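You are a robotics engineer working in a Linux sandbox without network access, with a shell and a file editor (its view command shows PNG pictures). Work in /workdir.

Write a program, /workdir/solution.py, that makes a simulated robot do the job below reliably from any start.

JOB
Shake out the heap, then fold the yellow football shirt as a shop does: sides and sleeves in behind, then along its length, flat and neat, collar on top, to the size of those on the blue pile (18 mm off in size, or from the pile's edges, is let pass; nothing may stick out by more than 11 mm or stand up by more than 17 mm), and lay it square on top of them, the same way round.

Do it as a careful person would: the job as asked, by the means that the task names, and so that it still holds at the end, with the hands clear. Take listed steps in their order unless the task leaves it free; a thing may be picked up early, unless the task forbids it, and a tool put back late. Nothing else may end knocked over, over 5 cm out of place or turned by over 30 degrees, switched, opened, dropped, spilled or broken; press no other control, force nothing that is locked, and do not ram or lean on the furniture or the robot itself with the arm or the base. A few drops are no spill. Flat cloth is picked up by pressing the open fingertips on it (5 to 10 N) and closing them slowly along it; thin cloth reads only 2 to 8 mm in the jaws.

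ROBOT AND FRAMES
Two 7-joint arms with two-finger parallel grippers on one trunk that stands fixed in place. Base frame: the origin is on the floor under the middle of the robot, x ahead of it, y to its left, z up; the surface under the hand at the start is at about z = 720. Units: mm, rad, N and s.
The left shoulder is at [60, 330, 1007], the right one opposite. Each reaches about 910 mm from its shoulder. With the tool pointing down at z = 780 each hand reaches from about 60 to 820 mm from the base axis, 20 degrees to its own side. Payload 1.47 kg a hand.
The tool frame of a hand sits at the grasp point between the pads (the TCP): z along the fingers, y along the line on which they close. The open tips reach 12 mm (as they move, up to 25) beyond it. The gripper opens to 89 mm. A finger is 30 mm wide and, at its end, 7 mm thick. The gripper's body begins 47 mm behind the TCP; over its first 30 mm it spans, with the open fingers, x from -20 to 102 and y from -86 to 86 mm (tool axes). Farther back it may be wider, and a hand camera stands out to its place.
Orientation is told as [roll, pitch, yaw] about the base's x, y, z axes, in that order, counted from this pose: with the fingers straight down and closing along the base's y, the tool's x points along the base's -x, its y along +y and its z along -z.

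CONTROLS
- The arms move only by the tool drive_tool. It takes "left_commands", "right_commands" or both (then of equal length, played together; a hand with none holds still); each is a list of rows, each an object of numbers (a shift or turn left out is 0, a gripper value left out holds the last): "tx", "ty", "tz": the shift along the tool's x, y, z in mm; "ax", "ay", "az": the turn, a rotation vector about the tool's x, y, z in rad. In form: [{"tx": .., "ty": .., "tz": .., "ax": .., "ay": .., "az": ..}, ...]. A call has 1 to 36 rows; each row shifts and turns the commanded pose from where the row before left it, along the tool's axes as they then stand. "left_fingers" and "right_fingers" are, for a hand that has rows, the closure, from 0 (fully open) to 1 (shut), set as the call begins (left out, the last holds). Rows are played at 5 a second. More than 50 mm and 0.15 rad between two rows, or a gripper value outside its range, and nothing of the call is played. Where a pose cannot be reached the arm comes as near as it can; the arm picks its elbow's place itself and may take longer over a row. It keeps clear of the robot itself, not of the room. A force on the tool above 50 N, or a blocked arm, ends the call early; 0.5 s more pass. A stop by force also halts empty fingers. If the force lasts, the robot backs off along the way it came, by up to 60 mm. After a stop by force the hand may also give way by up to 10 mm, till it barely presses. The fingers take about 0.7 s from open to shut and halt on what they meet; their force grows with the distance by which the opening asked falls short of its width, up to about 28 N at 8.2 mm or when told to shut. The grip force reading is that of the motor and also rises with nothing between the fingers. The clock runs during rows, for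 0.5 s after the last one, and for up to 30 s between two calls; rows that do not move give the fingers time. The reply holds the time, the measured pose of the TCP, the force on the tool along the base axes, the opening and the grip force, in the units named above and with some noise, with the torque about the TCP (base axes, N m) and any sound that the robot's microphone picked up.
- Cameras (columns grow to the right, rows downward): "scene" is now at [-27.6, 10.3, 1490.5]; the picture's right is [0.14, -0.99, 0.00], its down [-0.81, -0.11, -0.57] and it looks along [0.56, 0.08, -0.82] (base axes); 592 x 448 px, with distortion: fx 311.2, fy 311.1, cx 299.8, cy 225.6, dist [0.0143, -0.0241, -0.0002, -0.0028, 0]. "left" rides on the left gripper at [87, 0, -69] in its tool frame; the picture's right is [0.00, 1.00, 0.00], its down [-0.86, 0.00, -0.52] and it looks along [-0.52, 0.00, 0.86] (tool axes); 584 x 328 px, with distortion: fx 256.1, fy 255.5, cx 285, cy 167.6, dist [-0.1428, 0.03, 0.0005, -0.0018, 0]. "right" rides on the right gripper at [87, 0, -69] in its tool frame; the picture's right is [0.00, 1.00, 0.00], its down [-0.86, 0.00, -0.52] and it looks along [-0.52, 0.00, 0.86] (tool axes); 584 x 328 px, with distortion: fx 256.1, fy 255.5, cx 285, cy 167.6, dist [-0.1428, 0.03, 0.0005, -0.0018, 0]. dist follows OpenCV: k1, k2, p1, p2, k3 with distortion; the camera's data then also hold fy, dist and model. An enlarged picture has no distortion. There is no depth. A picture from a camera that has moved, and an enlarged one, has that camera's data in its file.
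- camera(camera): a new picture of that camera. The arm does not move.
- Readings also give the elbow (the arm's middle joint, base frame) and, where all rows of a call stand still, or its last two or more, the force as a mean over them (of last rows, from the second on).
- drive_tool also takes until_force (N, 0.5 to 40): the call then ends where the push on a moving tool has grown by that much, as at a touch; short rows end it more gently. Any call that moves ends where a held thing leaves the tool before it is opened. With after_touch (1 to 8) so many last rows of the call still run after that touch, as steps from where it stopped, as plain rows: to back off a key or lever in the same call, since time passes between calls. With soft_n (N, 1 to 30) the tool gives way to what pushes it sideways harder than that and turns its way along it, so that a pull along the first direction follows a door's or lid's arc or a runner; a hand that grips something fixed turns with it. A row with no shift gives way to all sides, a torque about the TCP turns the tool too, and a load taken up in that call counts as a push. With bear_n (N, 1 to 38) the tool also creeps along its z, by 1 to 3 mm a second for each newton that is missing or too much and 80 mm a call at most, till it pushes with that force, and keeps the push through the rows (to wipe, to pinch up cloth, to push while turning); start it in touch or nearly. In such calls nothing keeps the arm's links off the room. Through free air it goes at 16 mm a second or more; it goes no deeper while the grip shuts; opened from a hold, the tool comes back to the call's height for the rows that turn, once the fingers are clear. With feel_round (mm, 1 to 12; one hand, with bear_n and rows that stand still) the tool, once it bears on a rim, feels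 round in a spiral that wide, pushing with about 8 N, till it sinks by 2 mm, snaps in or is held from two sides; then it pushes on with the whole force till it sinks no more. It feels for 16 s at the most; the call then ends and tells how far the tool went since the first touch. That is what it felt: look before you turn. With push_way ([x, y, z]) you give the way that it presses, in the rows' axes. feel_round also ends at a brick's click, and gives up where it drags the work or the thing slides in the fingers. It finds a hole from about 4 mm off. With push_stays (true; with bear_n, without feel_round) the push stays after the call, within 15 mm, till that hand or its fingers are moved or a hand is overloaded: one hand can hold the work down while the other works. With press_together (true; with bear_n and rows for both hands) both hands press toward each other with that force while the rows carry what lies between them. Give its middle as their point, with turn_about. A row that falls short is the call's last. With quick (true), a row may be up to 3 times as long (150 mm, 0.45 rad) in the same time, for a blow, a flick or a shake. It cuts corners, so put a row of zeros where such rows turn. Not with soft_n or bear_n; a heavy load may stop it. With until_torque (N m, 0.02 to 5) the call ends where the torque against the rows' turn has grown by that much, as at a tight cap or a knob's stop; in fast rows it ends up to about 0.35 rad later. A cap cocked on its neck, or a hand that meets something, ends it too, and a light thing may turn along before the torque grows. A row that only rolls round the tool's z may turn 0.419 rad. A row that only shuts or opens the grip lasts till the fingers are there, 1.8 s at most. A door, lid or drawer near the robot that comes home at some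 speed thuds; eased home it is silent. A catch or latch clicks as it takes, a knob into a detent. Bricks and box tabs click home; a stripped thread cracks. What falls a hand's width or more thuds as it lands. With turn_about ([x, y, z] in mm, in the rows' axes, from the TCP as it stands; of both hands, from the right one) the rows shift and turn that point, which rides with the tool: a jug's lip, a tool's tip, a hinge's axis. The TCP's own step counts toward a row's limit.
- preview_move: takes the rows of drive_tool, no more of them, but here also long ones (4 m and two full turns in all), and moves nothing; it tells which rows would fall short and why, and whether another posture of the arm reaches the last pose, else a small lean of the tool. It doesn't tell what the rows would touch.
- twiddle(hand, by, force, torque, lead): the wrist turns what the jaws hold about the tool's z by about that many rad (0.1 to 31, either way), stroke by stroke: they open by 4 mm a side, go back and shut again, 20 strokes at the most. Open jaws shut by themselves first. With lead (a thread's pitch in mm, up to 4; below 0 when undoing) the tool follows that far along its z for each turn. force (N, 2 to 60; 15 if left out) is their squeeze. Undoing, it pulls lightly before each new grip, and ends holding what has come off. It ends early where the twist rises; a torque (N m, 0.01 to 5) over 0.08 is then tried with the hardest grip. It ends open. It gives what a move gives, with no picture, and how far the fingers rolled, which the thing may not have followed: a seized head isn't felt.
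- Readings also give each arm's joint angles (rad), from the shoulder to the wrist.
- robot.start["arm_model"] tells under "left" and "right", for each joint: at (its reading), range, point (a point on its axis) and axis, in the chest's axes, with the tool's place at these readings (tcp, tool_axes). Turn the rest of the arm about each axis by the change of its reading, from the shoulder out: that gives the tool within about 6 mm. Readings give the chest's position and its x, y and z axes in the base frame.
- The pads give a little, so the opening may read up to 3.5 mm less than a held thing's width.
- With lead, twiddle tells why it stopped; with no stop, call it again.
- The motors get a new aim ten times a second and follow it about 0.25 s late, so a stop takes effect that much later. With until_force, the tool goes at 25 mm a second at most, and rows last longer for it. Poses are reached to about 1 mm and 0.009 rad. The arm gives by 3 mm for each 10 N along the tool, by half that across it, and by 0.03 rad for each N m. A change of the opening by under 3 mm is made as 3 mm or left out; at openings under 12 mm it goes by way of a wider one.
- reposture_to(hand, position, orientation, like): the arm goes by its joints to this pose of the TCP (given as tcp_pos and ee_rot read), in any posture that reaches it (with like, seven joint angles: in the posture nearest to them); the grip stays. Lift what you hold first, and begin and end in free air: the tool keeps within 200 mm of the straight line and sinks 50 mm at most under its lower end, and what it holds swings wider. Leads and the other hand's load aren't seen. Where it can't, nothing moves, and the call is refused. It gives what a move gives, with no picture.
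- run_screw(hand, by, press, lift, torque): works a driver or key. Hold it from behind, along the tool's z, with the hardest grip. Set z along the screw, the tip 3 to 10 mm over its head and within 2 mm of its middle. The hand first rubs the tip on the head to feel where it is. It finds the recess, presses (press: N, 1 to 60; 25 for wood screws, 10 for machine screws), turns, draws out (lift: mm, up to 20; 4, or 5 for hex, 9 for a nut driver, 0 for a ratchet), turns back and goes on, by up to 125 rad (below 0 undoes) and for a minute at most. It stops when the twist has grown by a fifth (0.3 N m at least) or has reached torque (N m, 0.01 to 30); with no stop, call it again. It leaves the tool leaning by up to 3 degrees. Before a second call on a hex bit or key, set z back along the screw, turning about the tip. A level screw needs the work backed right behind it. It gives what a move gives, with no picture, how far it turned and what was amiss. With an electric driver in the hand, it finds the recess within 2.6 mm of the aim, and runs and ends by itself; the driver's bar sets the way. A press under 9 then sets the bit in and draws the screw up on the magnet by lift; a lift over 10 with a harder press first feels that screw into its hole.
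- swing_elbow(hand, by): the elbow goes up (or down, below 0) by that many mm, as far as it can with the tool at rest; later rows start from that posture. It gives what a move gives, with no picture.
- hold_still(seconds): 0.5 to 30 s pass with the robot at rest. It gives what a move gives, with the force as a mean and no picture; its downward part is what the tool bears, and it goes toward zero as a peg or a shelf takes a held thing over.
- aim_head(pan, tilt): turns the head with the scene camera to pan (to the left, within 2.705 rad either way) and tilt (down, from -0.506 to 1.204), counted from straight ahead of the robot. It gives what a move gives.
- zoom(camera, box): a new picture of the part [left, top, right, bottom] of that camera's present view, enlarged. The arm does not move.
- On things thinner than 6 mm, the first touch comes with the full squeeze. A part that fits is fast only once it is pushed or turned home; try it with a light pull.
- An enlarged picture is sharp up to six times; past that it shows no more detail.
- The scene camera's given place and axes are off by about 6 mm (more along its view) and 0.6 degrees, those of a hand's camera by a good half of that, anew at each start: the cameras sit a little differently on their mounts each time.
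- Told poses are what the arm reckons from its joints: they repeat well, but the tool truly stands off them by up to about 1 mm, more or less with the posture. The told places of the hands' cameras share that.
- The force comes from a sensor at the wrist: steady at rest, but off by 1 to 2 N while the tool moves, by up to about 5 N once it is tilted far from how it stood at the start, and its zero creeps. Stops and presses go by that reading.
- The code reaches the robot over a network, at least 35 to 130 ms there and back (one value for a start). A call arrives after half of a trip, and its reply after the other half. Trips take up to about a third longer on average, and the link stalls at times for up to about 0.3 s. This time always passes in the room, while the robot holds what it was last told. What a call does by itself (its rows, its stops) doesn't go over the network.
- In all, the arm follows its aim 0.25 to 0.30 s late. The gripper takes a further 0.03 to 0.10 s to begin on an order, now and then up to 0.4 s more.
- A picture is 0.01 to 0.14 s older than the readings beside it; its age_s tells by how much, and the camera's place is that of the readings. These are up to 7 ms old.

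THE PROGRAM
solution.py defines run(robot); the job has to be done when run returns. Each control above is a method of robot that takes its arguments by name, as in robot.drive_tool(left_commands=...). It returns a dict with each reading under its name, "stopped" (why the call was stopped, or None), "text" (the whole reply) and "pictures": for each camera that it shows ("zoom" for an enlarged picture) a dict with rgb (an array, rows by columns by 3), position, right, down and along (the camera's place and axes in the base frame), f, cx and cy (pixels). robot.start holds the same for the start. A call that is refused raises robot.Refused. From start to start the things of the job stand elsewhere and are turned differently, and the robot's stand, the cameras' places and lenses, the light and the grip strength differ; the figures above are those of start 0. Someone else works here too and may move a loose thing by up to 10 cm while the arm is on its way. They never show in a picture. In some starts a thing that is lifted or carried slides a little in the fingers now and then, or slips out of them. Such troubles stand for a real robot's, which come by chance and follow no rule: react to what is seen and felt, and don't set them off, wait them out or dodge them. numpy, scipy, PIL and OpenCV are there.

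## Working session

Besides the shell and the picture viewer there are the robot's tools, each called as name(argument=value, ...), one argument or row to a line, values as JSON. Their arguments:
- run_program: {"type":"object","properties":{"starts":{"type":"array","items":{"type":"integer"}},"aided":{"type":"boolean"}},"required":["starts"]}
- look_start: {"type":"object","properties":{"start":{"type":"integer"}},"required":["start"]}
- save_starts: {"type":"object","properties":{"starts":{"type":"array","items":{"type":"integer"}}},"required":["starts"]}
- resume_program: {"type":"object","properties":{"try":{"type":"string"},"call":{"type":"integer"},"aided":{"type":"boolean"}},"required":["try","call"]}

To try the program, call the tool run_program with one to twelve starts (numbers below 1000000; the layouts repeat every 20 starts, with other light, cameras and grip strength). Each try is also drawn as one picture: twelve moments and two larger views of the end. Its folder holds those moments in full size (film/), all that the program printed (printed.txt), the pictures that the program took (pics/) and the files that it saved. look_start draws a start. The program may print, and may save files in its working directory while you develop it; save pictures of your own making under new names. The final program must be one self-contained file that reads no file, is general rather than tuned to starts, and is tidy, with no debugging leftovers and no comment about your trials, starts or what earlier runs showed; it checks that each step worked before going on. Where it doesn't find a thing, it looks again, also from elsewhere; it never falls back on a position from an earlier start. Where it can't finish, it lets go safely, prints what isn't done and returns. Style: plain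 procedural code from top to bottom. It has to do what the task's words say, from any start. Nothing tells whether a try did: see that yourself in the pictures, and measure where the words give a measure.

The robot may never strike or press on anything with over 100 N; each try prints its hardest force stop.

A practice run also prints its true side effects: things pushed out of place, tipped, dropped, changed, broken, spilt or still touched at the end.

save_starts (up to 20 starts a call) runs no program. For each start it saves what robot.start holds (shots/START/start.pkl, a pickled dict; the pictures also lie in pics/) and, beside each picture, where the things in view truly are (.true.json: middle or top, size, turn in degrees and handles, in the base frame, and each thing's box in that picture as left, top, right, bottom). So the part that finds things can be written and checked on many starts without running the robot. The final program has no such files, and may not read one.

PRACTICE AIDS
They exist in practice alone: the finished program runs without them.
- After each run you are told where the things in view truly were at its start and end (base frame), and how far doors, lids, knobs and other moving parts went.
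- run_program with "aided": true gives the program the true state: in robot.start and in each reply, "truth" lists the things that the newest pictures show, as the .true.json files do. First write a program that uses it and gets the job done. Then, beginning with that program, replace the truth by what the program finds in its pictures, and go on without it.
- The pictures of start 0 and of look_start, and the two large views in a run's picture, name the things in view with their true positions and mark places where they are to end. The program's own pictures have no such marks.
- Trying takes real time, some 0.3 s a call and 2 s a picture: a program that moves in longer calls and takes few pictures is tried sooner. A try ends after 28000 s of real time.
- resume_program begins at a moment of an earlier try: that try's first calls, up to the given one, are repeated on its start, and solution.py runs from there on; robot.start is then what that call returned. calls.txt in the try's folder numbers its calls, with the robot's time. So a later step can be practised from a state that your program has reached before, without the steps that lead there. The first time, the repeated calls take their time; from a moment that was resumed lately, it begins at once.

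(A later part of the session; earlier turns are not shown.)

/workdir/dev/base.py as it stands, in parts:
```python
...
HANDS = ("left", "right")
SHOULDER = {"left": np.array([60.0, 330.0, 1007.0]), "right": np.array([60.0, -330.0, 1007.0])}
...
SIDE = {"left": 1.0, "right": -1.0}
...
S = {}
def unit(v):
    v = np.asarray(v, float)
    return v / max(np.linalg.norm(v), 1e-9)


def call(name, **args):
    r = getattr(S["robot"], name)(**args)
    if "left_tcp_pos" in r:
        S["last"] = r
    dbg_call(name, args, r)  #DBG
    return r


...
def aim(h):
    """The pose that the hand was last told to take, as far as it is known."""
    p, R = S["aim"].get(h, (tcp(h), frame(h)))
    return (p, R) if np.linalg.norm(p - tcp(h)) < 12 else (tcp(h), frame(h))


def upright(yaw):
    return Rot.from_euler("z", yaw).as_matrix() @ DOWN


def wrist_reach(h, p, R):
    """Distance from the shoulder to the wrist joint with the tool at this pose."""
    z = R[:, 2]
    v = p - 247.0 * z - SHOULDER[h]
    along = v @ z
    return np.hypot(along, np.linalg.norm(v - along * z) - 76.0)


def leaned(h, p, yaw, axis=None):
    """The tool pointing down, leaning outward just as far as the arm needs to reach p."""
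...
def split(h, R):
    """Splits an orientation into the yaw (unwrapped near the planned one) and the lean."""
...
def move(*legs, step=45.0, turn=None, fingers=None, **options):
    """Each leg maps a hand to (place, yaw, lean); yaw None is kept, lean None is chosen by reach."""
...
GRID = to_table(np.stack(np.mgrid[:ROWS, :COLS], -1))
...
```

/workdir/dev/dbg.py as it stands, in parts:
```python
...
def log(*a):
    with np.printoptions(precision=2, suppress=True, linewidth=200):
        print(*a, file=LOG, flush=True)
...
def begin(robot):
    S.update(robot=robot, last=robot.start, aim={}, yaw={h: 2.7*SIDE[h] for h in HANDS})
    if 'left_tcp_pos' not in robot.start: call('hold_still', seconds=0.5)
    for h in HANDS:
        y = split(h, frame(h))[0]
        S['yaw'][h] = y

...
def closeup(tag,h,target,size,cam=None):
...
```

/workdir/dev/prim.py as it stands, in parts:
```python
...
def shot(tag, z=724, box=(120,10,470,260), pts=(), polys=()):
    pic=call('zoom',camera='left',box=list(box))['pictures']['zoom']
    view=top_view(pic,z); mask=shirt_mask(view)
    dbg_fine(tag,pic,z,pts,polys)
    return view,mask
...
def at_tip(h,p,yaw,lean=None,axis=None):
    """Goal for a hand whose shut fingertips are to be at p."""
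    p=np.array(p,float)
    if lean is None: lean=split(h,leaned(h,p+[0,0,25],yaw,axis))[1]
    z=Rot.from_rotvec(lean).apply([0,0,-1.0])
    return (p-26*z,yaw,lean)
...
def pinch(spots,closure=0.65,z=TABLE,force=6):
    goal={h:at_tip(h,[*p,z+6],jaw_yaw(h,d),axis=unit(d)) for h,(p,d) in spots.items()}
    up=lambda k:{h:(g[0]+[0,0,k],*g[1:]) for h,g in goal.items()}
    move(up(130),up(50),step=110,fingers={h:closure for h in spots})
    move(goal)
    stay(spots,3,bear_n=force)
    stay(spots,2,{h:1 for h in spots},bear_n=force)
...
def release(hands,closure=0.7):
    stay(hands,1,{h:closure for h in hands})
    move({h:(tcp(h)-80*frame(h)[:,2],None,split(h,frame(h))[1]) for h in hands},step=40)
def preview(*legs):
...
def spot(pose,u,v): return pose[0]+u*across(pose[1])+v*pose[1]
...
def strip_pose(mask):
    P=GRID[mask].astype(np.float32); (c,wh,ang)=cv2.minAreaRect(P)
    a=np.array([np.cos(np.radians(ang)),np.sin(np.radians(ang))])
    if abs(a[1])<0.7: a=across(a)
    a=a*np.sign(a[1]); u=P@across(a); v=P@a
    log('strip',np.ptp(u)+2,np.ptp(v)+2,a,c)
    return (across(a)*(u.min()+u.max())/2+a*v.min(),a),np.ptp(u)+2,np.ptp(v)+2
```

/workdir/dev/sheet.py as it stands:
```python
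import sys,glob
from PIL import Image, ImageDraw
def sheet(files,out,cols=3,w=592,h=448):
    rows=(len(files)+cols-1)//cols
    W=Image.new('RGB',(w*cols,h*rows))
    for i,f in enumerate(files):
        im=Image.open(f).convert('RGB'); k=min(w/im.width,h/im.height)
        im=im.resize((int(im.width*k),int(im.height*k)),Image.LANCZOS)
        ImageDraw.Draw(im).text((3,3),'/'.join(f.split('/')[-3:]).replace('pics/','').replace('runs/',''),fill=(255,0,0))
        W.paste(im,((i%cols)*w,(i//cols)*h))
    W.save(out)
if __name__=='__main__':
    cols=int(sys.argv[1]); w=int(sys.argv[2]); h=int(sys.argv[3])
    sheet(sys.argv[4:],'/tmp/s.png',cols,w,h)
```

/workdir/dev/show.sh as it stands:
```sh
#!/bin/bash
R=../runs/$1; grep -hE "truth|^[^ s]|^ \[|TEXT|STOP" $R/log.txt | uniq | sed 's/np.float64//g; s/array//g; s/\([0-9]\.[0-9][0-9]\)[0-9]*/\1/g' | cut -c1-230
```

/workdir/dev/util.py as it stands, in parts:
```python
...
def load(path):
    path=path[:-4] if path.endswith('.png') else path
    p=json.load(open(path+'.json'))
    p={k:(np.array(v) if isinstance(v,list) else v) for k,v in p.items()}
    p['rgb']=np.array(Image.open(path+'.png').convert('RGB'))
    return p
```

View /tmp/s.png

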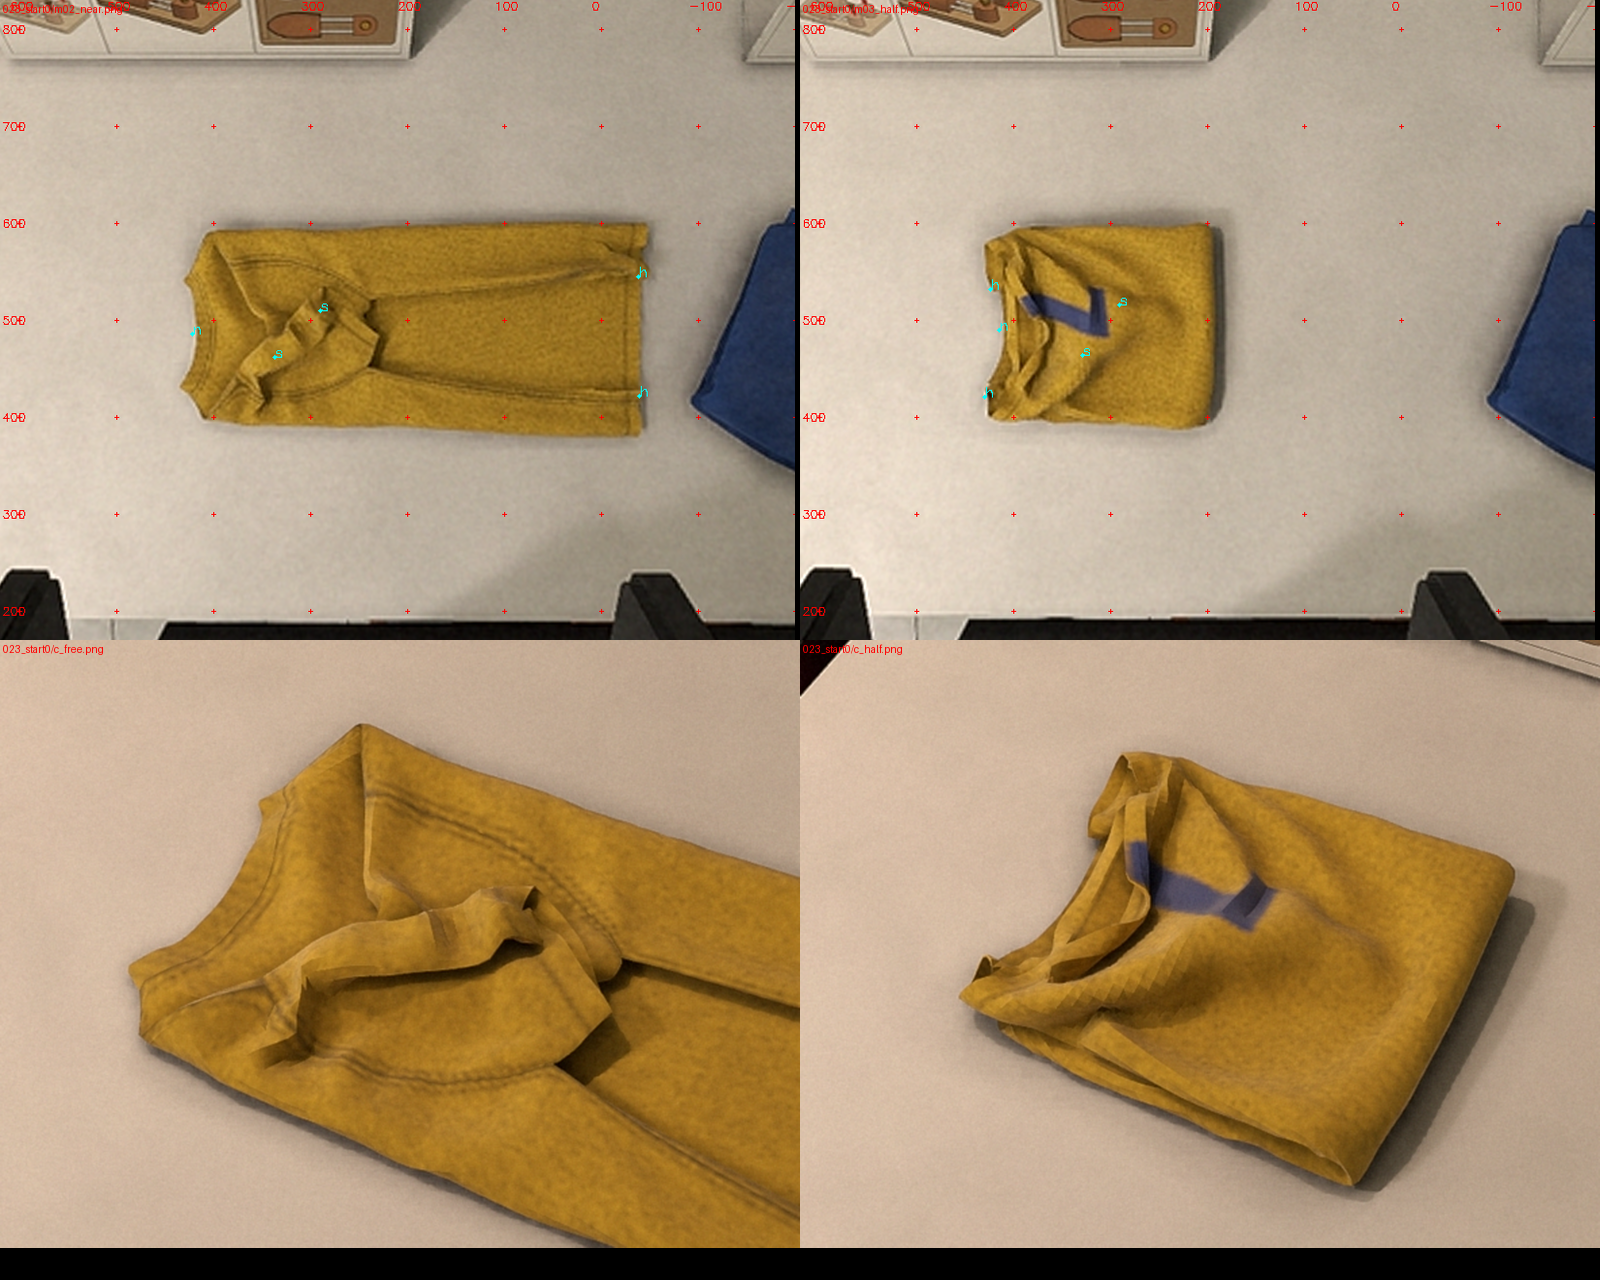

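```bash
cd /workdir/dev; cat > e18.py <<'EOF'
def pile_truth():
    t=[t for t in S['robot'].start.get('truth',[]) if 'blue' in t['name']]
    return np.array([477.,-218]), np.array([np.cos(np.radians(-25)),np.sin(np.radians(-25))])
def run(robot):
    begin(robot)
    view,mask=shot('half',735); P=GRID[mask]
    pose,w,l=strip_pose(mask); a=pose[1]
    S['pref']={'left':np.pi,'right':0.0}
    half=w/2-22
    pinch({h:(spot(pose,SIDE[h]*half,10),a) for h in HANDS},0.65)
    log('open',{h:S['last'][h+'_opening'] for h in HANDS})
    c,d=pile_truth(); th=np.arctan2(d[1],d[0])
    def pair(p,z,ang,lean=None):
        # ang: direction from the right hand to the left one
        e=np.array([np.cos(ang),np.sin(ang)])
        return {h:at_tip(h,[*(np.array(p)+SIDE[h]*half*e),z],ang+(np.pi if h=='left' else 0),lean) for h in HANDS}
    o=spot(pose,0,10); a0=np.arctan2(a[1],a[0])-np.pi/2
    move(pair(o+a*15,780,a0),pair(o+a*70,870,a0),pair(o+a*150,950,a0),pair(o+a*190,1040,a0),step=30)
    closeup('hang0','left',[490,380,900],500,'scene')
    S['yaw']['right']=0.0
    far=c+d*122
    legs=[]
    for k in np.linspace(0,1,7)[1:]:
        legs.append(pair((o+a*190)*(1-k)+(far+d*10)*k,1040,a0*(1-k)+(th+np.pi/2)*k))
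    log(preview(*legs))
    move(*legs,step=30)
    call('aim_head',pan=-0.3,tilt=0.9)
    closeup('hang','left',[*far,900],500,'scene')
    ang=th+np.pi/2
    move(pair(far+d*10,1010,ang),pair(far-d*50,960,ang),pair(far-d*130,890,ang),pair(far-d*200,820,ang),pair(far-d*234,775,ang),step=25)
    closeup('laid','left',[*c,770],420,'scene')
    release(HANDS,0.6)
    move({'left':([400,250,1000],np.pi),'right':([c[0]-20,c[1],1200],-np.pi+0.0,[0,-0.35,0])},step=80)
    pic=call('camera',camera='right')['pictures']['right']
    closeup('top','right',[*c,780],600)
    closeup('end','left',[*c,770],420,'scene')
EOF
cat base.py dbg.py prim.py back.py e18.py > ../solution.py; python3 mock.py 0 ../runs/023_start0/v03_half.png; python3 - <<'EOF'
import pickle
d=pickle.load(open('/workdir/shots/0/start.pkl','rb'))
print(d['arm_model']['right']['range'], d['right_joint angles'], d['left_joint angles'])
EOF
grep -A3 "#" ../runs/023_start0/log.txt | tail -40 | cut -c1-220
```

```text
call 9  right SHORT 7 at [ 480.   -8. 1066.] q [ 0.59  0.18  0.07  1.54 -0.01  1.42 -3.05]
call 13  right arm near WALL -534.0
call 16  right arm near WALL -539.0
call 17  right arm near WALL -532.0
call 18  right arm near WALL -527.0
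done 23 calls 27 s
[[-3.05433, 3.05433], [-2.02458, 2.05949], [-3.05433, 3.05433], [-0.05236, 3.15905], [-3.05433, 3.05433], [-1.65806, 3.10669], [-3.05433, 3.05433]] [0.7, -0.131, -0.188, 2.007, -0.026, 1.264, -2.621] [0.672, -0.342, -0.271, 2.14, -0.091, 1.332, -2.702]
        r [379.1, -100.1, 996.6] [-0.002, 0.002, 0.005] F [0.0, -0.1, -0.2] o 26.5 q [0.445, -0.276, 0.164, 2.236, 0.047, 1.18, -2.562] e [29.0, -335.0, 1303.0]
  #15 t=218.1 r=340 drive_tool {'left_commands': 6, 'left_fingers': 0.65, 'right_commands': 6, 'right_fingers': 0.65, 'quick': True} 
        l [576.1, -31.2, 803.6] [0.002, 0.005, 3.131] F [0.5, -0.9, 1.1] o 30.8 q [0.789, 0.731, -0.234, 1.494, 0.192, 0.934, 0.489] e [233.1, 172.1, 1191.0]
        r [403.1, -27.1, 799.6] [-0.005, 0.005, -0.01] F [-0.3, 0.4, 0.3] o 31.6 q [0.49, 0.246, 0.23, 2.276, -0.093, 0.635, -2.342] e [160.9, -261.8, 1279.2]
  #16 t=219.2 r=346 drive_tool {'left_commands': 2, 'right_commands': 2} 
        l [575.7, -29.5, 750.0] [-0.002, 0.002, 3.133] F [0.0, 0.2, 0.8] o 30.8 q [0.775, 0.822, -0.213, 1.501, 0.208, 0.841, 0.48] e [246.0, 163.2, 1168.9]
        r [403.8, -28.2, 749.3] [-0.003, 0.003, -0.01] F [0.2, -0.3, 2.7] o 31.6 q [0.504, 0.372, 0.206, 2.286, -0.155, 0.501, -2.299] e [189.9, -246.0, 1261.0]
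  #17 t=220.4 r=359 drive_tool {'left_commands': 3, 'right_commands': 3, 'bear_n': 6} 
        l [575.7, -29.7, 748.8] [-0.003, 0.003, 3.133] F [-0.1, 0.5, 5.6] o 31.2 q [0.777, 0.824, -0.215, 1.504, 0.206, 0.834, 0.482] e [246.0, 163.0, 1168.0]
        r [403.8, -27.2, 748.5] [0.004, 0.0, -0.009] F [-0.5, -0.2, 5.4] o 31.6 q [0.503, 0.374, 0.208, 2.29, -0.155, 0.489, -2.299] e [189.9, -246.0, 1261.0]
  #18 t=226.3 r=451 drive_tool {'left_commands': 2, 'left_fingers': 1.0, 'right_commands': 2, 'right_fingers': 1.0, 'bear_n': 6} 
        l [575.9, -29.6, 748.8] [0.002, 0.003, 3.128] F [-0.7, 0.9, 5.9] o 3.6 q [0.773, 0.822, -0.211, 1.506, 0.208, 0.831, 0.475] e [245.9, 162.9, 1168.9]
        r [404.3, -27.5, 749.0] [0.004, 0.0, -0.007] F [-0.1, 0.4, 5.8] o 5.2 q [0.499, 0.374, 0.209, 2.29, -0.157, 0.49, -2.302] e [189.9, -246.0, 1261.0]
half -4.939537714643308 469.77113916786703 {'left': 3.6, 'right': 5.2}
  #19 t=231.9 r=513 drive_tool {'left_commands': 24, 'right_commands': 24} 
        l [574.9, 389.4, 770.8] [-0.005, 0.0, 3.126] F [-0.1, 0.0, 0.4] o 3.2 q [0.272, 0.494, -0.398, 2.042, 0.295, 0.66, -0.332] e [240.0, 300.8, 1242.1]
        r [401.5, 378.7, 765.1] [0.476, -0.208, -0.07] F [-0.1, 0.0, -0.2] o 3.2 q [0.981, 1.101, 0.208, 1.155, -0.367, 0.396, -1.792] e [209.0, -87.9, 1094.0]
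  #20 camera {'camera': 'scene'}
        truth [[542.0, 394.0, 768.0], [421.0, 384.0, 753.0], [515.0, 292.0, 752.0], [464.0, 329.0, 732.0]] neck [490.0, 414.0, 722.0] open 0.25 top 772.0
  #21 zoom {'camera': 'scene', 'box': [219, 160, 354, 262]}
        truth [[542.0, 394.0, 768.0], [421.0, 384.0, 753.0], [515.0, 292.0, 752.0], [464.0, 329.0, 732.0]] neck [490.0, 414.0, 722.0] open 0.25 top 772.0
  #22 t=233.9 r=530 drive_tool {'left_commands': 1, 'left_fingers': 0.65, 'right_commands': 1, 'right_fingers': 0.65} 
        l [574.8, 389.3, 770.9] [-0.005, 0.0, 3.126] F [-0.1, 0.0, 0.1] o 31.2 q [0.274, 0.494, -0.398, 2.042, 0.295, 0.661, -0.332] e [240.0, 300.8, 1242.1]
        r [401.5, 378.6, 765.1] [0.476, -0.208, -0.07] F [-0.2, 0.1, -0.3] o 31.2 q [0.981, 1.1, 0.208, 1.155, -0.367, 0.398, -1.792] e [209.0, -87.9, 1094.0]
  #23 t=235.8 r=540 drive_tool {'left_commands': 2, 'right_commands': 2} 
        l [573.4, 388.7, 847.4] [-0.005, 0.0, 3.126] F [0.0, 0.0, 0.0] o 31.2 q [0.314, 0.333, -0.454, 2.016, 0.187, 0.833, -0.26] e [200.9, 308.1, 1268.1]
        r [384.6, 342.7, 829.6] [0.47, -0.207, -0.068] F [0.1, -0.1, -0.8] o 31.2 q [0.932, 0.833, 0.234, 1.449, -0.377, 0.384, -1.761] e [199.9, -121.1, 1166.0]
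  #24 t=238.9 r=543 drive_tool {'left_commands': 8, 'right_commands': 8, 'quick': True} 
        l [471.7, 269.0, 1326.2] [-0.005, 0.344, 3.138] F [0.5, 0.3, 0.2] o 31.2 q [0.508, -0.195, -0.243, 1.271, -0.138, 1.728, 0.213] e [60.0, 344.1, 1304.0]
        r [378.7, -229.0, 1077.1] [-0.005, -0.004, -1.571] F [-0.2, -0.2, -0.3] o 31.2 q [0.349, -0.485, -0.031, 2.182, -0.016, 1.449, -1.246] e [-23.9, -362.1, 1290.9]
  #25 t=240.9 r=545 drive_tool {'left_commands': 1, 'left_fingers': 0.0} 
        l [470.8, 268.3, 1326.4] [-0.003, 0.344, 3.138] F [0.5, 0.2, 0.3] o 88.8 q [0.508, -0.199, -0.241, 1.274, -0.14, 1.728, 0.215] e [59.2, 345.2, 1303.9]
  #26 zoom {'camera': 'left', 'box': [120, 10, 470, 260]}
        truth [[532.0, 424.0, 731.0], [421.0, 430.0, 734.0], [516.0, 291.0, 751.0], [464.0, 329.0, 733.0]] neck [490.0, 415.0, 722.0] open 0.27 top 766.0
saved 3 half
strip 209.9023431260137 235.76303558077032 [-0.02  1.  ] (492.4776306152344, 309.8216552734375)
  #27 camera {'camera': 'scene'}
        truth [[532.0, 424.0, 731.0], [421.0, 430.0, 734.0], [516.0, 291.0, 751.0], [464.0, 329.0, 733.0]] neck [490.0, 415.0, 722.0] open 0.27 top 766.0
  #28 zoom {'camera': 'scene', 'box': [219, 160, 354, 262]}
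        truth [[532.0, 424.0, 731.0], [421.0, 430.0, 734.0], [516.0, 291.0, 751.0], [464.0, 329.0, 733.0]] neck [490.0, 415.0, 722.0] open 0.27 top 766.0
```

```bash
cd /workdir/dev; cat > e19.py <<'EOF'
def preview(*legs):
    args={}
    for h in legs[0]:
        p,R=aim(h); rows=[]
        for leg in legs:
            q,yaw,lean=(*leg[h],None)[:3]; q=np.array(q,float)
            Q=leaned(h,q,yaw) if lean is None else Rot.from_rotvec(lean).as_matrix()@upright(yaw)
            rows.append(dict(zip(("tx", "ty", "tz", "ax", "ay", "az"), map(float, (*(R.T @ (q - p)), *Rot.from_matrix(R.T @ Q).as_rotvec()))))); p,R=q,Q
        args[h+'_commands']=rows
    return S['robot'].preview_move(**args)['text'][:420].replace('\n',' | ')
def vlean(h,p,yaw,e,v):
    # wrists apart along e (from the right hand to the left one)
    base=Rot.from_rotvec(np.array([-e[1],e[0],0])*SIDE[h]*v)
    best=None
    for k in np.arange(0,1.2,0.02):
        out=unit((p-SHOULDER[h])*[1,1,0]); R=(Rot.from_rotvec(np.array([out[1],-out[0],0])*k)*base).as_matrix()@upright(yaw)
        if wrist_reach(h,p-26*R[:,2],R)<615: break
    return split(h,R)[1]
def run(robot):
    begin(robot)
    half=84
    def pair(p,z,ang,vl,vr):
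        e=np.array([np.cos(ang),np.sin(ang)]); g={}
        for h,v in (('left',vl),('right',vr)):
            q=np.array([*(np.array(p)+SIDE[h]*half*e),z]); yaw=ang+SIDE[h]*np.pi
            g[h]=at_tip(h,q,yaw,vlean(h,q,yaw,e,v))
        return g
    move({'right':([350,0,1000],-np.pi)},step=100)
    for vl,vr in ((0,0),(0.15,0.15),(0.25,0.25),(0.1,0.4),(0.3,0.4)):
        for c,th in (((477,-218),-0.44),((436,-393),0.45),((600,-390),-0.45)):
            d=np.array([np.cos(th),np.sin(th)]); c=np.array(c); ang=th+np.pi/2
            legs=[pair((492,205),900,0,vl,vr),pair((492,205),725,0,vl,vr),pair((492,300),1040,0,vl,vr),pair((520,50),1040,ang/2,vl,vr),pair(c+d*100,1020,ang,vl,vr),pair(c,900,ang,vl,vr),pair(c-d*112,775,ang,vl,vr)]
            log(vl,vr,c,th,preview(*legs))
EOF
cat base.py dbg.py prim.py back.py e19.py > ../solution.py
```

```text
(no output)
```

resume_program(
  try="023_start0",
  call=118,
  aided=true,
)

```text
start 0: the program ran to its end; ended at 245 s after 16 calls; force stops 0; side effects: none; picture: runs/024_start0/film.png
truly, at the start (base frame, mm): yellow football shirt middle [451.0, 50.0, 755.0], its own corners (two of the hem, then the upper outer ends) [[532.0, 45.0, 722.0], [456.0, 27.0, 721.0], [434.0, 148.0, 721.0], [512.0, -23.0, 723.0]], the middle of its top edge [360.0, 103.0, 721.0], 17% lying open; folded blue shirt middle [477.0, -218.0, 751.0], turned -115.0 degrees; folded blue shirt middle [471.0, -220.0, 730.0], turned -118.0 degrees
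truly, at the end (base frame, mm): yellow football shirt middle [498.0, 301.0, 733.0], its own corners (two of the hem, then the upper outer ends) [[532.0, 424.0, 731.0], [421.0, 430.0, 734.0], [516.0, 291.0, 751.0], [464.0, 329.0, 733.0]], the middle of its top edge [490.0, 415.0, 722.0], 27% lying open; folded blue shirt middle [477.0, -218.0, 751.0], turned -115.0 degrees; folded blue shirt middle [471.0, -220.0, 730.0], turned -118.0 degrees
```

```bash
cd /workdir/runs/024_start0; grep -v "^  " log.txt | cut -c1-420
```

```text
0 0 [ 477 -218] -0.44 every row is in reach
0 0 [ 436 -393] 0.45 every row is in reach
0 0 [ 600 -390] -0.45 left hand would fall short: row 5, 6 (row 5: the arm is stretched; short by 45.0 mm and 0.122 rad; another posture of the arm reaches the last pose)
0.15 0.15 [ 477 -218] -0.44 every row is in reach
0.15 0.15 [ 436 -393] 0.45 every row is in reach
0.15 0.15 [ 600 -390] -0.45 left hand would fall short: row 5, 6 (row 5: the arm is stretched; short by 44.0 mm and 0.122 rad; no clear posture reaches the last pose from here; it does with the tool turned by [-0.122, -0.227, 0.07] rad about the base axes)
0.25 0.25 [ 477 -218] -0.44 every row is in reach
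0.25 0.25 [ 436 -393] 0.45 every row is in reach
0.25 0.25 [ 600 -390] -0.45 left hand would fall short: row 5, 6 (row 5: the arm is stretched; short by 45.0 mm and 0.122 rad; no clear posture reaches the last pose from here; it does with the tool turned by [0.087, -0.227, 0.087] rad about the base axes)
0.1 0.4 [ 477 -218] -0.44 every row is in reach
0.1 0.4 [ 436 -393] 0.45 every row is in reach
0.1 0.4 [ 600 -390] -0.45 left hand would fall short: row 5, 6 (row 5: the arm is stretched; short by 43.0 mm and 0.122 rad; another posture of the arm reaches the last pose)
0.3 0.4 [ 477 -218] -0.44 every row is in reach
0.3 0.4 [ 436 -393] 0.45 every row is in reach
0.3 0.4 [ 600 -390] -0.45 left hand would fall short: row 5, 6 (row 5: the arm is stretched; short by 47.0 mm and 0.122 rad; no clear posture reaches the last pose from here; it does with the tool turned by [0.087, -0.227, 0.105] rad about the base axes)
```

```bash
cd /workdir; python3 - <<'EOF'
import json,numpy as np
for n in range(20):
    T=json.load(open(f'shots/{n}/pics/000_scene.true.json'))['things']
    b=[t for t in T if 'blue' in t['name']]; b.sort(key=lambda t:-t['centre'][2]); t=b[0]
    c=np.array(t['centre'][:2]); th=np.radians(t['yaw']+90); d=np.array([np.cos(th),np.sin(th)]); e=np.array([-d[1],d[0]])
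    L=np.array([60,330.])
    y=[t for t in T if 'yellow' in t['name']][0]
    print(n,c,round(np.degrees(th)),'farL',np.round(c+d*122+e*85),round(np.linalg.norm(c+d*122+e*85-L)),'nearL',np.round(c-d*112+e*85),round(np.linalg.norm(c-d*112+e*85-L)),'nearR',np.round(c-d*112-e*85),'low',np.array(b[1]['centre'][:2])-c,b[1]['yaw']-t['yaw'], t['size'], 'heap',y['centre'],y['top_z'])
EOF
```

```text
0 [ 477. -218.] -25 farL [ 623. -193.] 768 nearL [411. -94.] 550 nearR [ 340. -248.] low [-6. -2.] -3.0 [215.0, 244.0, 21.0] heap [451.0, 50.0, 755.0] 848.0
1 [ 509. -215.] -3 farL [ 635. -137.] 741 nearL [ 402. -124.] 568 nearR [ 393. -294.] low [ -3. -11.] -2.0 [215.0, 244.0, 21.0] heap [451.0, 50.0, 755.0] 848.0
2 [ 458. -218.] -9 farL [ 592. -153.] 718 nearL [ 361. -117.] 538 nearR [ 334. -284.] low [ -3. -14.] -2.0 [215.0, 244.0, 21.0] heap [451.0, 50.0, 755.0] 848.0
3 [ 458. -282.] -28 farL [ 606. -264.] 807 nearL [ 399. -154.] 591 nearR [ 319. -304.] low [-5. -1.] -3.0 [215.0, 244.0, 21.0] heap [469.0, 70.0, 755.0] 848.0
4 [ 462. -209.] 25 farL [537. -80.] 629 nearL [ 325. -179.] 574 nearR [ 396. -333.] low [ 2. -7.] -3.0 [215.0, 244.0, 21.0] heap [469.0, 70.0, 755.0] 848.0
5 [ 530. -375.] 2 farL [ 649. -286.] 852 nearL [ 415. -294.] 718 nearR [ 421. -464.] low [-2. -7.] -3.0 [215.0, 244.0, 21.0] heap [469.0, 70.0, 755.0] 848.0
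6 [ 490. -333.] -17 farL [ 632. -287.] 841 nearL [ 408. -219.] 650 nearR [ 358. -382.] low [-4. -9.] -2.0 [215.0, 244.0, 21.0] heap [469.0, 70.0, 755.0] 848.0
7 [ 478. -322.] -17 farL [ 620. -276.] 825 nearL [ 396. -208.] 634 nearR [ 346. -371.] low [-4. -8.] -2.0 [215.0, 244.0, 21.0] heap [469.0, 70.0, 755.0] 848.0
8 [ 549. -232.] 10 farL [ 654. -127.] 750 nearL [ 424. -168.] 617 nearR [ 453. -335.] low [ 2. -1.] -3.0 [215.0, 244.0, 21.0] heap [469.0, 70.0, 755.0] 848.0Traceback (most recent call last):
  File "<stdin>", line 8, in <module>
IndexError: list index out of range
```

```bash
cd /workdir; python3 - <<'EOF'
import json,numpy as np,glob
for n in range(9,20):
    T=[]
    for f in sorted(glob.glob(f'shots/{n}/pics/*.true.json')): T+=json.load(open(f))['things']
    b=[t for t in T if 'blue' in t['name']]; b.sort(key=lambda t:-t['centre'][2]); t=b[0]
    c=np.array(t['centre'][:2]); th=np.radians(t['yaw']+90); d=np.array([np.cos(th),np.sin(th)]); e=np.array([-d[1],d[0]])
    L=np.array([60,330.])
    y=[t for t in T if 'yellow' in t['name']]
    print(n,c,round(np.degrees(th)),'farL',np.round(c+d*122+e*85),round(np.linalg.norm(c+d*122+e*85-L)),'nearL',np.round(c-d*112+e*85),round(np.linalg.norm(c-d*112+e*85-L)),'nearR',np.round(c-d*112-e*85),'heap',y and y[0]['centre'])
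EOF
```

```text
9 [ 602. -393.] 4 farL [ 718. -300.] 911 nearL [ 484. -316.] 773 nearR [ 496. -486.] heap [469.0, 70.0, 755.0]
10 [ 485. -308.] 7 farL [ 596. -209.] 760 nearL [ 363. -237.] 643 nearR [ 384. -406.] heap [469.0, 70.0, 755.0]
11 [ 471. -205.] 16 farL [565. -90.] 656 nearL [ 340. -154.] 559 nearR [ 387. -318.] heap [451.0, 50.0, 755.0]
12 [ 566. -215.] 1 farL [ 686. -128.] 776 nearL [ 453. -132.] 606 nearR [ 456. -302.] heap [469.0, 70.0, 755.0]
13 [ 560. -340.] -15 farL [ 700. -289.] 891 nearL [ 474. -229.] 695 nearR [ 430. -393.] heap [469.0, 70.0, 755.0]
14 [ 484. -279.] 26 farL [ 556. -149.] 690 nearL [ 346. -252.] 648 nearR [ 421. -404.] heap [451.0, 50.0, 755.0]
15 [ 446. -213.] -1 farL [ 569. -130.] 687 nearL [ 336. -126.] 533 nearR [ 333. -296.] heap [451.0, 50.0, 755.0]
16 [ 474. -233.] 11 farL [ 578. -126.] 690 nearL [ 348. -171.] 578 nearR [ 380. -338.] heap [469.0, 70.0, 755.0]
17 [ 436. -213.] 25 farL [511. -84.] 612 nearL [ 299. -183.] 566 nearR [ 370. -337.] heap [451.0, 50.0, 755.0]
18 [ 454. -230.] -5 farL [ 583. -156.] 714 nearL [ 350. -136.] 548 nearR [ 335. -305.] heap [451.0, 50.0, 755.0]
19 [ 548. -313.] -5 farL [ 677. -239.] 839 nearL [ 444. -219.] 670 nearR [ 429. -388.] heap [451.0, 50.0, 755.0]
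```

```bash
cd /workdir/dev; cat > e18.py <<'EOF'
def pile_truth():
    return np.array([477.,-218]), np.array([np.cos(np.radians(-25)),np.sin(np.radians(-25))])
def run(robot):
    begin(robot)
    view,mask=shot('half',735); P=GRID[mask]
    pose,w,l=strip_pose(mask); a=pose[1]
    S['pref']={'left':np.pi,'right':-np.pi}
    half=w/2-20
    pinch({h:(spot(pose,SIDE[h]*half,10),a) for h in HANDS},0.65)
    log('open',{h:S['last'][h+'_opening'] for h in HANDS})
    c,d=pile_truth(); th=np.arctan2(d[1],d[0])
    def pair(p,z,ang,lean=None):
        # ang: direction from the right hand to the left one
        e=np.array([np.cos(ang),np.sin(ang)])
        return {h:at_tip(h,[*(np.array(p)+SIDE[h]*half*e),z],ang+SIDE[h]*np.pi,lean) for h in HANDS}
    o=spot(pose,0,10); a0=np.arctan2(a[1],a[0])-np.pi/2
    move(pair(o+a*10,780,a0),pair(o+a*40,860,a0),pair(o+a*90,940,a0),pair(o+a*120,1030,a0),step=30)
    closeup('hang0','left',[490,330,900],500,'scene')
    far=c+d*122
    legs=[]
    for k in np.linspace(0,1,7)[1:]:
        legs.append(pair((o+a*120)*(1-k)+(far+d*10)*k,1030,a0*(1-k)+(th+np.pi/2)*k))
    move(*legs,step=30)
    call('aim_head',pan=-0.3,tilt=0.9)
    closeup('hang','left',[*far,900],500,'scene')
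    ang=th+np.pi/2
    move(pair(far+d*10,1010,ang),pair(far-d*50,960,ang),pair(far-d*130,890,ang),pair(far-d*200,820,ang),pair(far-d*234,775,ang),step=25)
    closeup('laid','left',[*c,770],420,'scene')
    release(HANDS,0.6)
    move({'left':([400,250,1000],np.pi),'right':([c[0]-20,c[1],1200],-np.pi+0.0,[0,-0.35,0])},step=80)
    pic=call('camera',camera='right')['pictures']['right']
    closeup('top','right',[*c,780],600)
    move({'right':([300,-400,1200],-np.pi/2)},step=80)
    closeup('end','left',[*c,770],420,'scene')
EOF
cat base.py dbg.py prim.py back.py e18.py > ../solution.py; python3 mock.py 0 ../runs/023_start0/v03_half.png
```

```text
done 24 calls 25 s
```

resume_program(
  try="023_start0",
  call=118,
  aided=true,
)

```text
start 0: the program ran to its end; ended at 274 s after 24 calls; force stops 0; side effects: none; picture: runs/025_start0/film.png
truly, at the start (base frame, mm): yellow football shirt middle [451.0, 50.0, 755.0], its own corners (two of the hem, then the upper outer ends) [[532.0, 45.0, 722.0], [456.0, 27.0, 721.0], [434.0, 148.0, 721.0], [512.0, -23.0, 723.0]], the middle of its top edge [360.0, 103.0, 721.0], 17% lying open; folded blue shirt middle [477.0, -218.0, 751.0], turned -115.0 degrees; folded blue shirt middle [471.0, -220.0, 730.0], turned -118.0 degrees
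truly, at the end (base frame, mm): yellow football shirt middle [465.0, -212.0, 775.0], its own corners (two of the hem, then the upper outer ends) [[586.0, -197.0, 773.0], [499.0, -338.0, 772.0], [494.0, -220.0, 766.0], [489.0, -254.0, 785.0]], the middle of its top edge [572.0, -265.0, 763.0], 30% lying open
```

```bash
cd /workdir/dev; ./show.sh 025_start0; R=../runs/025_start0; python3 sheet.py 3 600 450 $R/c_hang0.png $R/c_hang.png $R/c_laid.png $R/c_top.png $R/c_end.png
```

```text
        truth [[532.0, 424.0, 731.0], [421.0, 430.0, 734.0], [516.0, 291.0, 751.0], [464.0, 329.0, 733.0]] neck [490.0, 415.0, 722.0] open 0.27 top 766.0
open {'left': 5.2, 'right': 4.1}
        truth [[557.0, 332.0, 800.0], [412.0, 359.0, 804.0], [509.0, 341.0, 934.0], [462.0, 310.0, 885.0]] neck [491.0, 297.0, 796.0] open 0.08 top 1042.0
        truth [[557.0, 330.0, 800.0], [414.0, 360.0, 804.0], [509.0, 341.0, 933.0], [462.0, 310.0, 885.0]] neck [491.0, 295.0, 796.0] open 0.08 top 1042.0
        truth [[626.0, -213.0, 801.0], [524.0, -332.0, 798.0], [585.0, -249.0, 909.0], [600.0, -301.0, 887.0]] neck [625.0, -271.0, 803.0] open 0.1 top 1045.0
        truth [[625.0, -212.0, 801.0], [524.0, -331.0, 798.0], [585.0, -249.0, 909.0], [600.0, -301.0, 887.0]] neck [624.0, -271.0, 803.0] open 0.1 top 1045.0
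        truth [[584.0, -197.0, 774.0], [494.0, -337.0, 774.0], [493.0, -220.0, 766.0], [487.0, -253.0, 784.0]] neck [570.0, -265.0, 763.0] open 0.3 top 799.0
        truth [[586.0, -197.0, 773.0], [499.0, -338.0, 772.0], [494.0, -220.0, 766.0], [489.0, -254.0, 785.0]] neck [572.0, -265.0, 763.0] open 0.3 top 798.0
```

View /tmp/s.png

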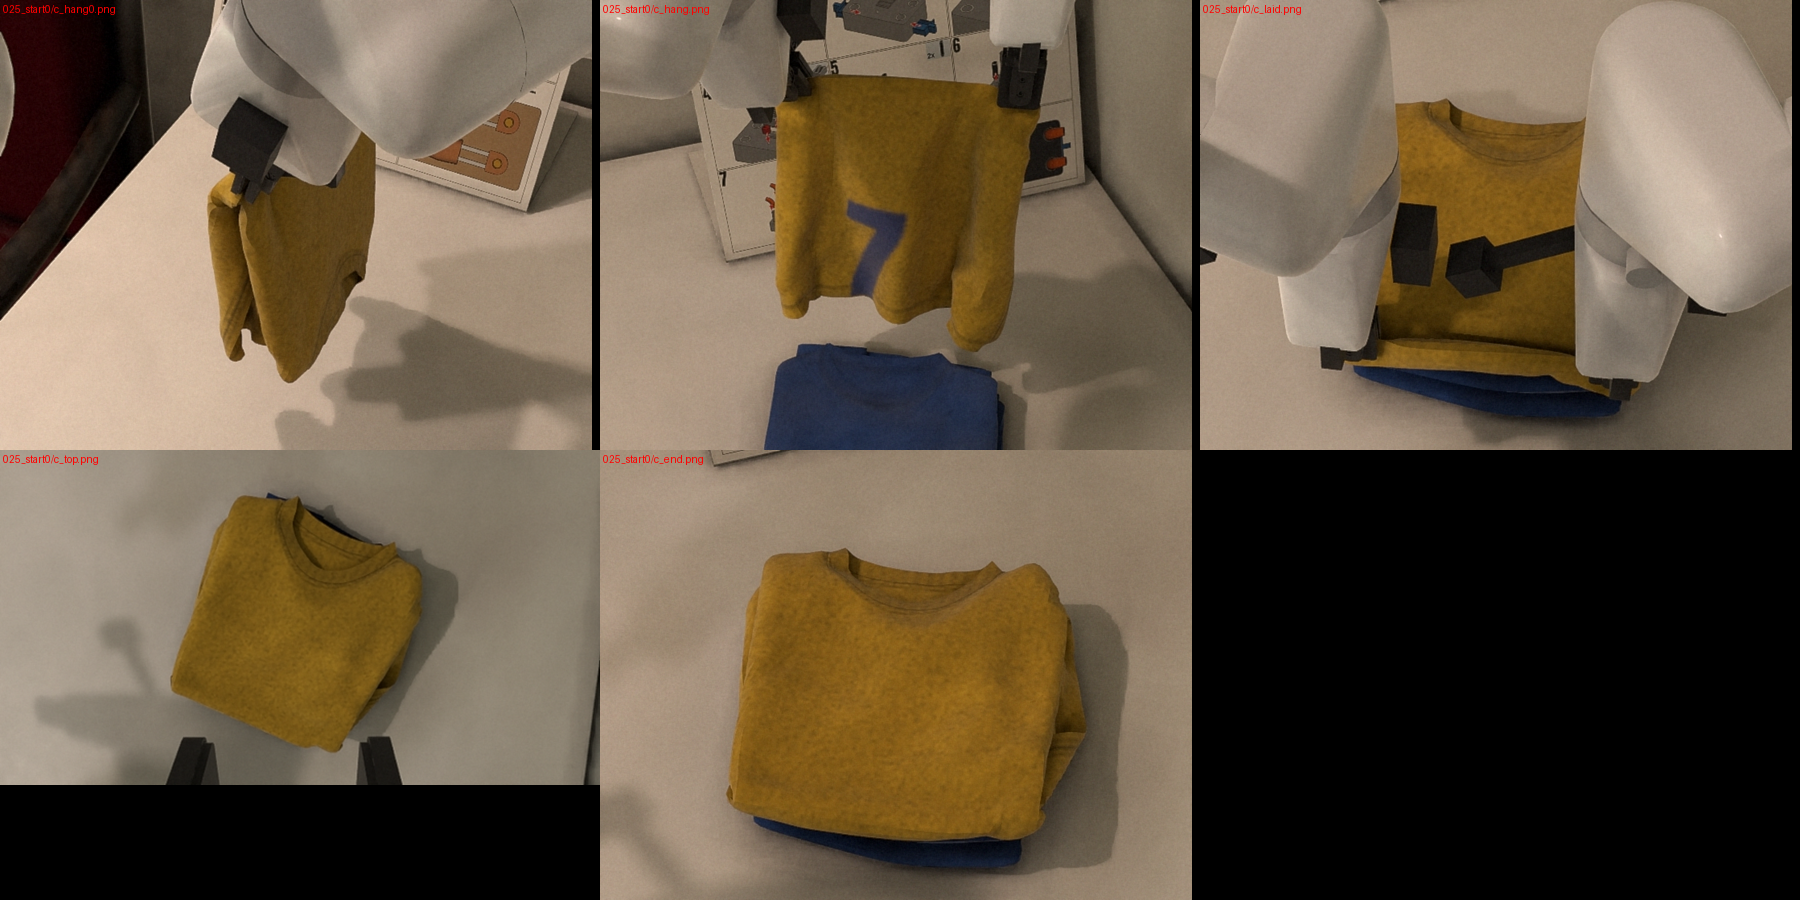

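```bash
cd /workdir/dev; ls ../runs/006_start0 ../runs/005_start0; diff <(sed -n '/^PARK/,$p' ../runs/006_start0/solution.py) e3.py; python3 sheet.py 4 495 300 $(for s in 0 1 2 3 4 5 6 11; do ls ../runs/006_start$s/m*.png; done)
```

```text
../runs/005_start0:
calls.txt
film
film.png
log.txt
m01_heap.png
m02_lay1.png
m03_lay2.png
m04_fling.png
pics
printed.txt
solution.py
v01_heap.png
v02_lay1.png
v03_lay2.png
v04_fling.png

../runs/006_start0:
calls.txt
film
film.png
log.txt
m01_heap.png
m02_lay1.png
m03_lay2.png
m04_fling.png
pics
printed.txt
solution.py
v01_heap.png
v02_lay1.png
v03_lay2.png
v04_fling.png
```

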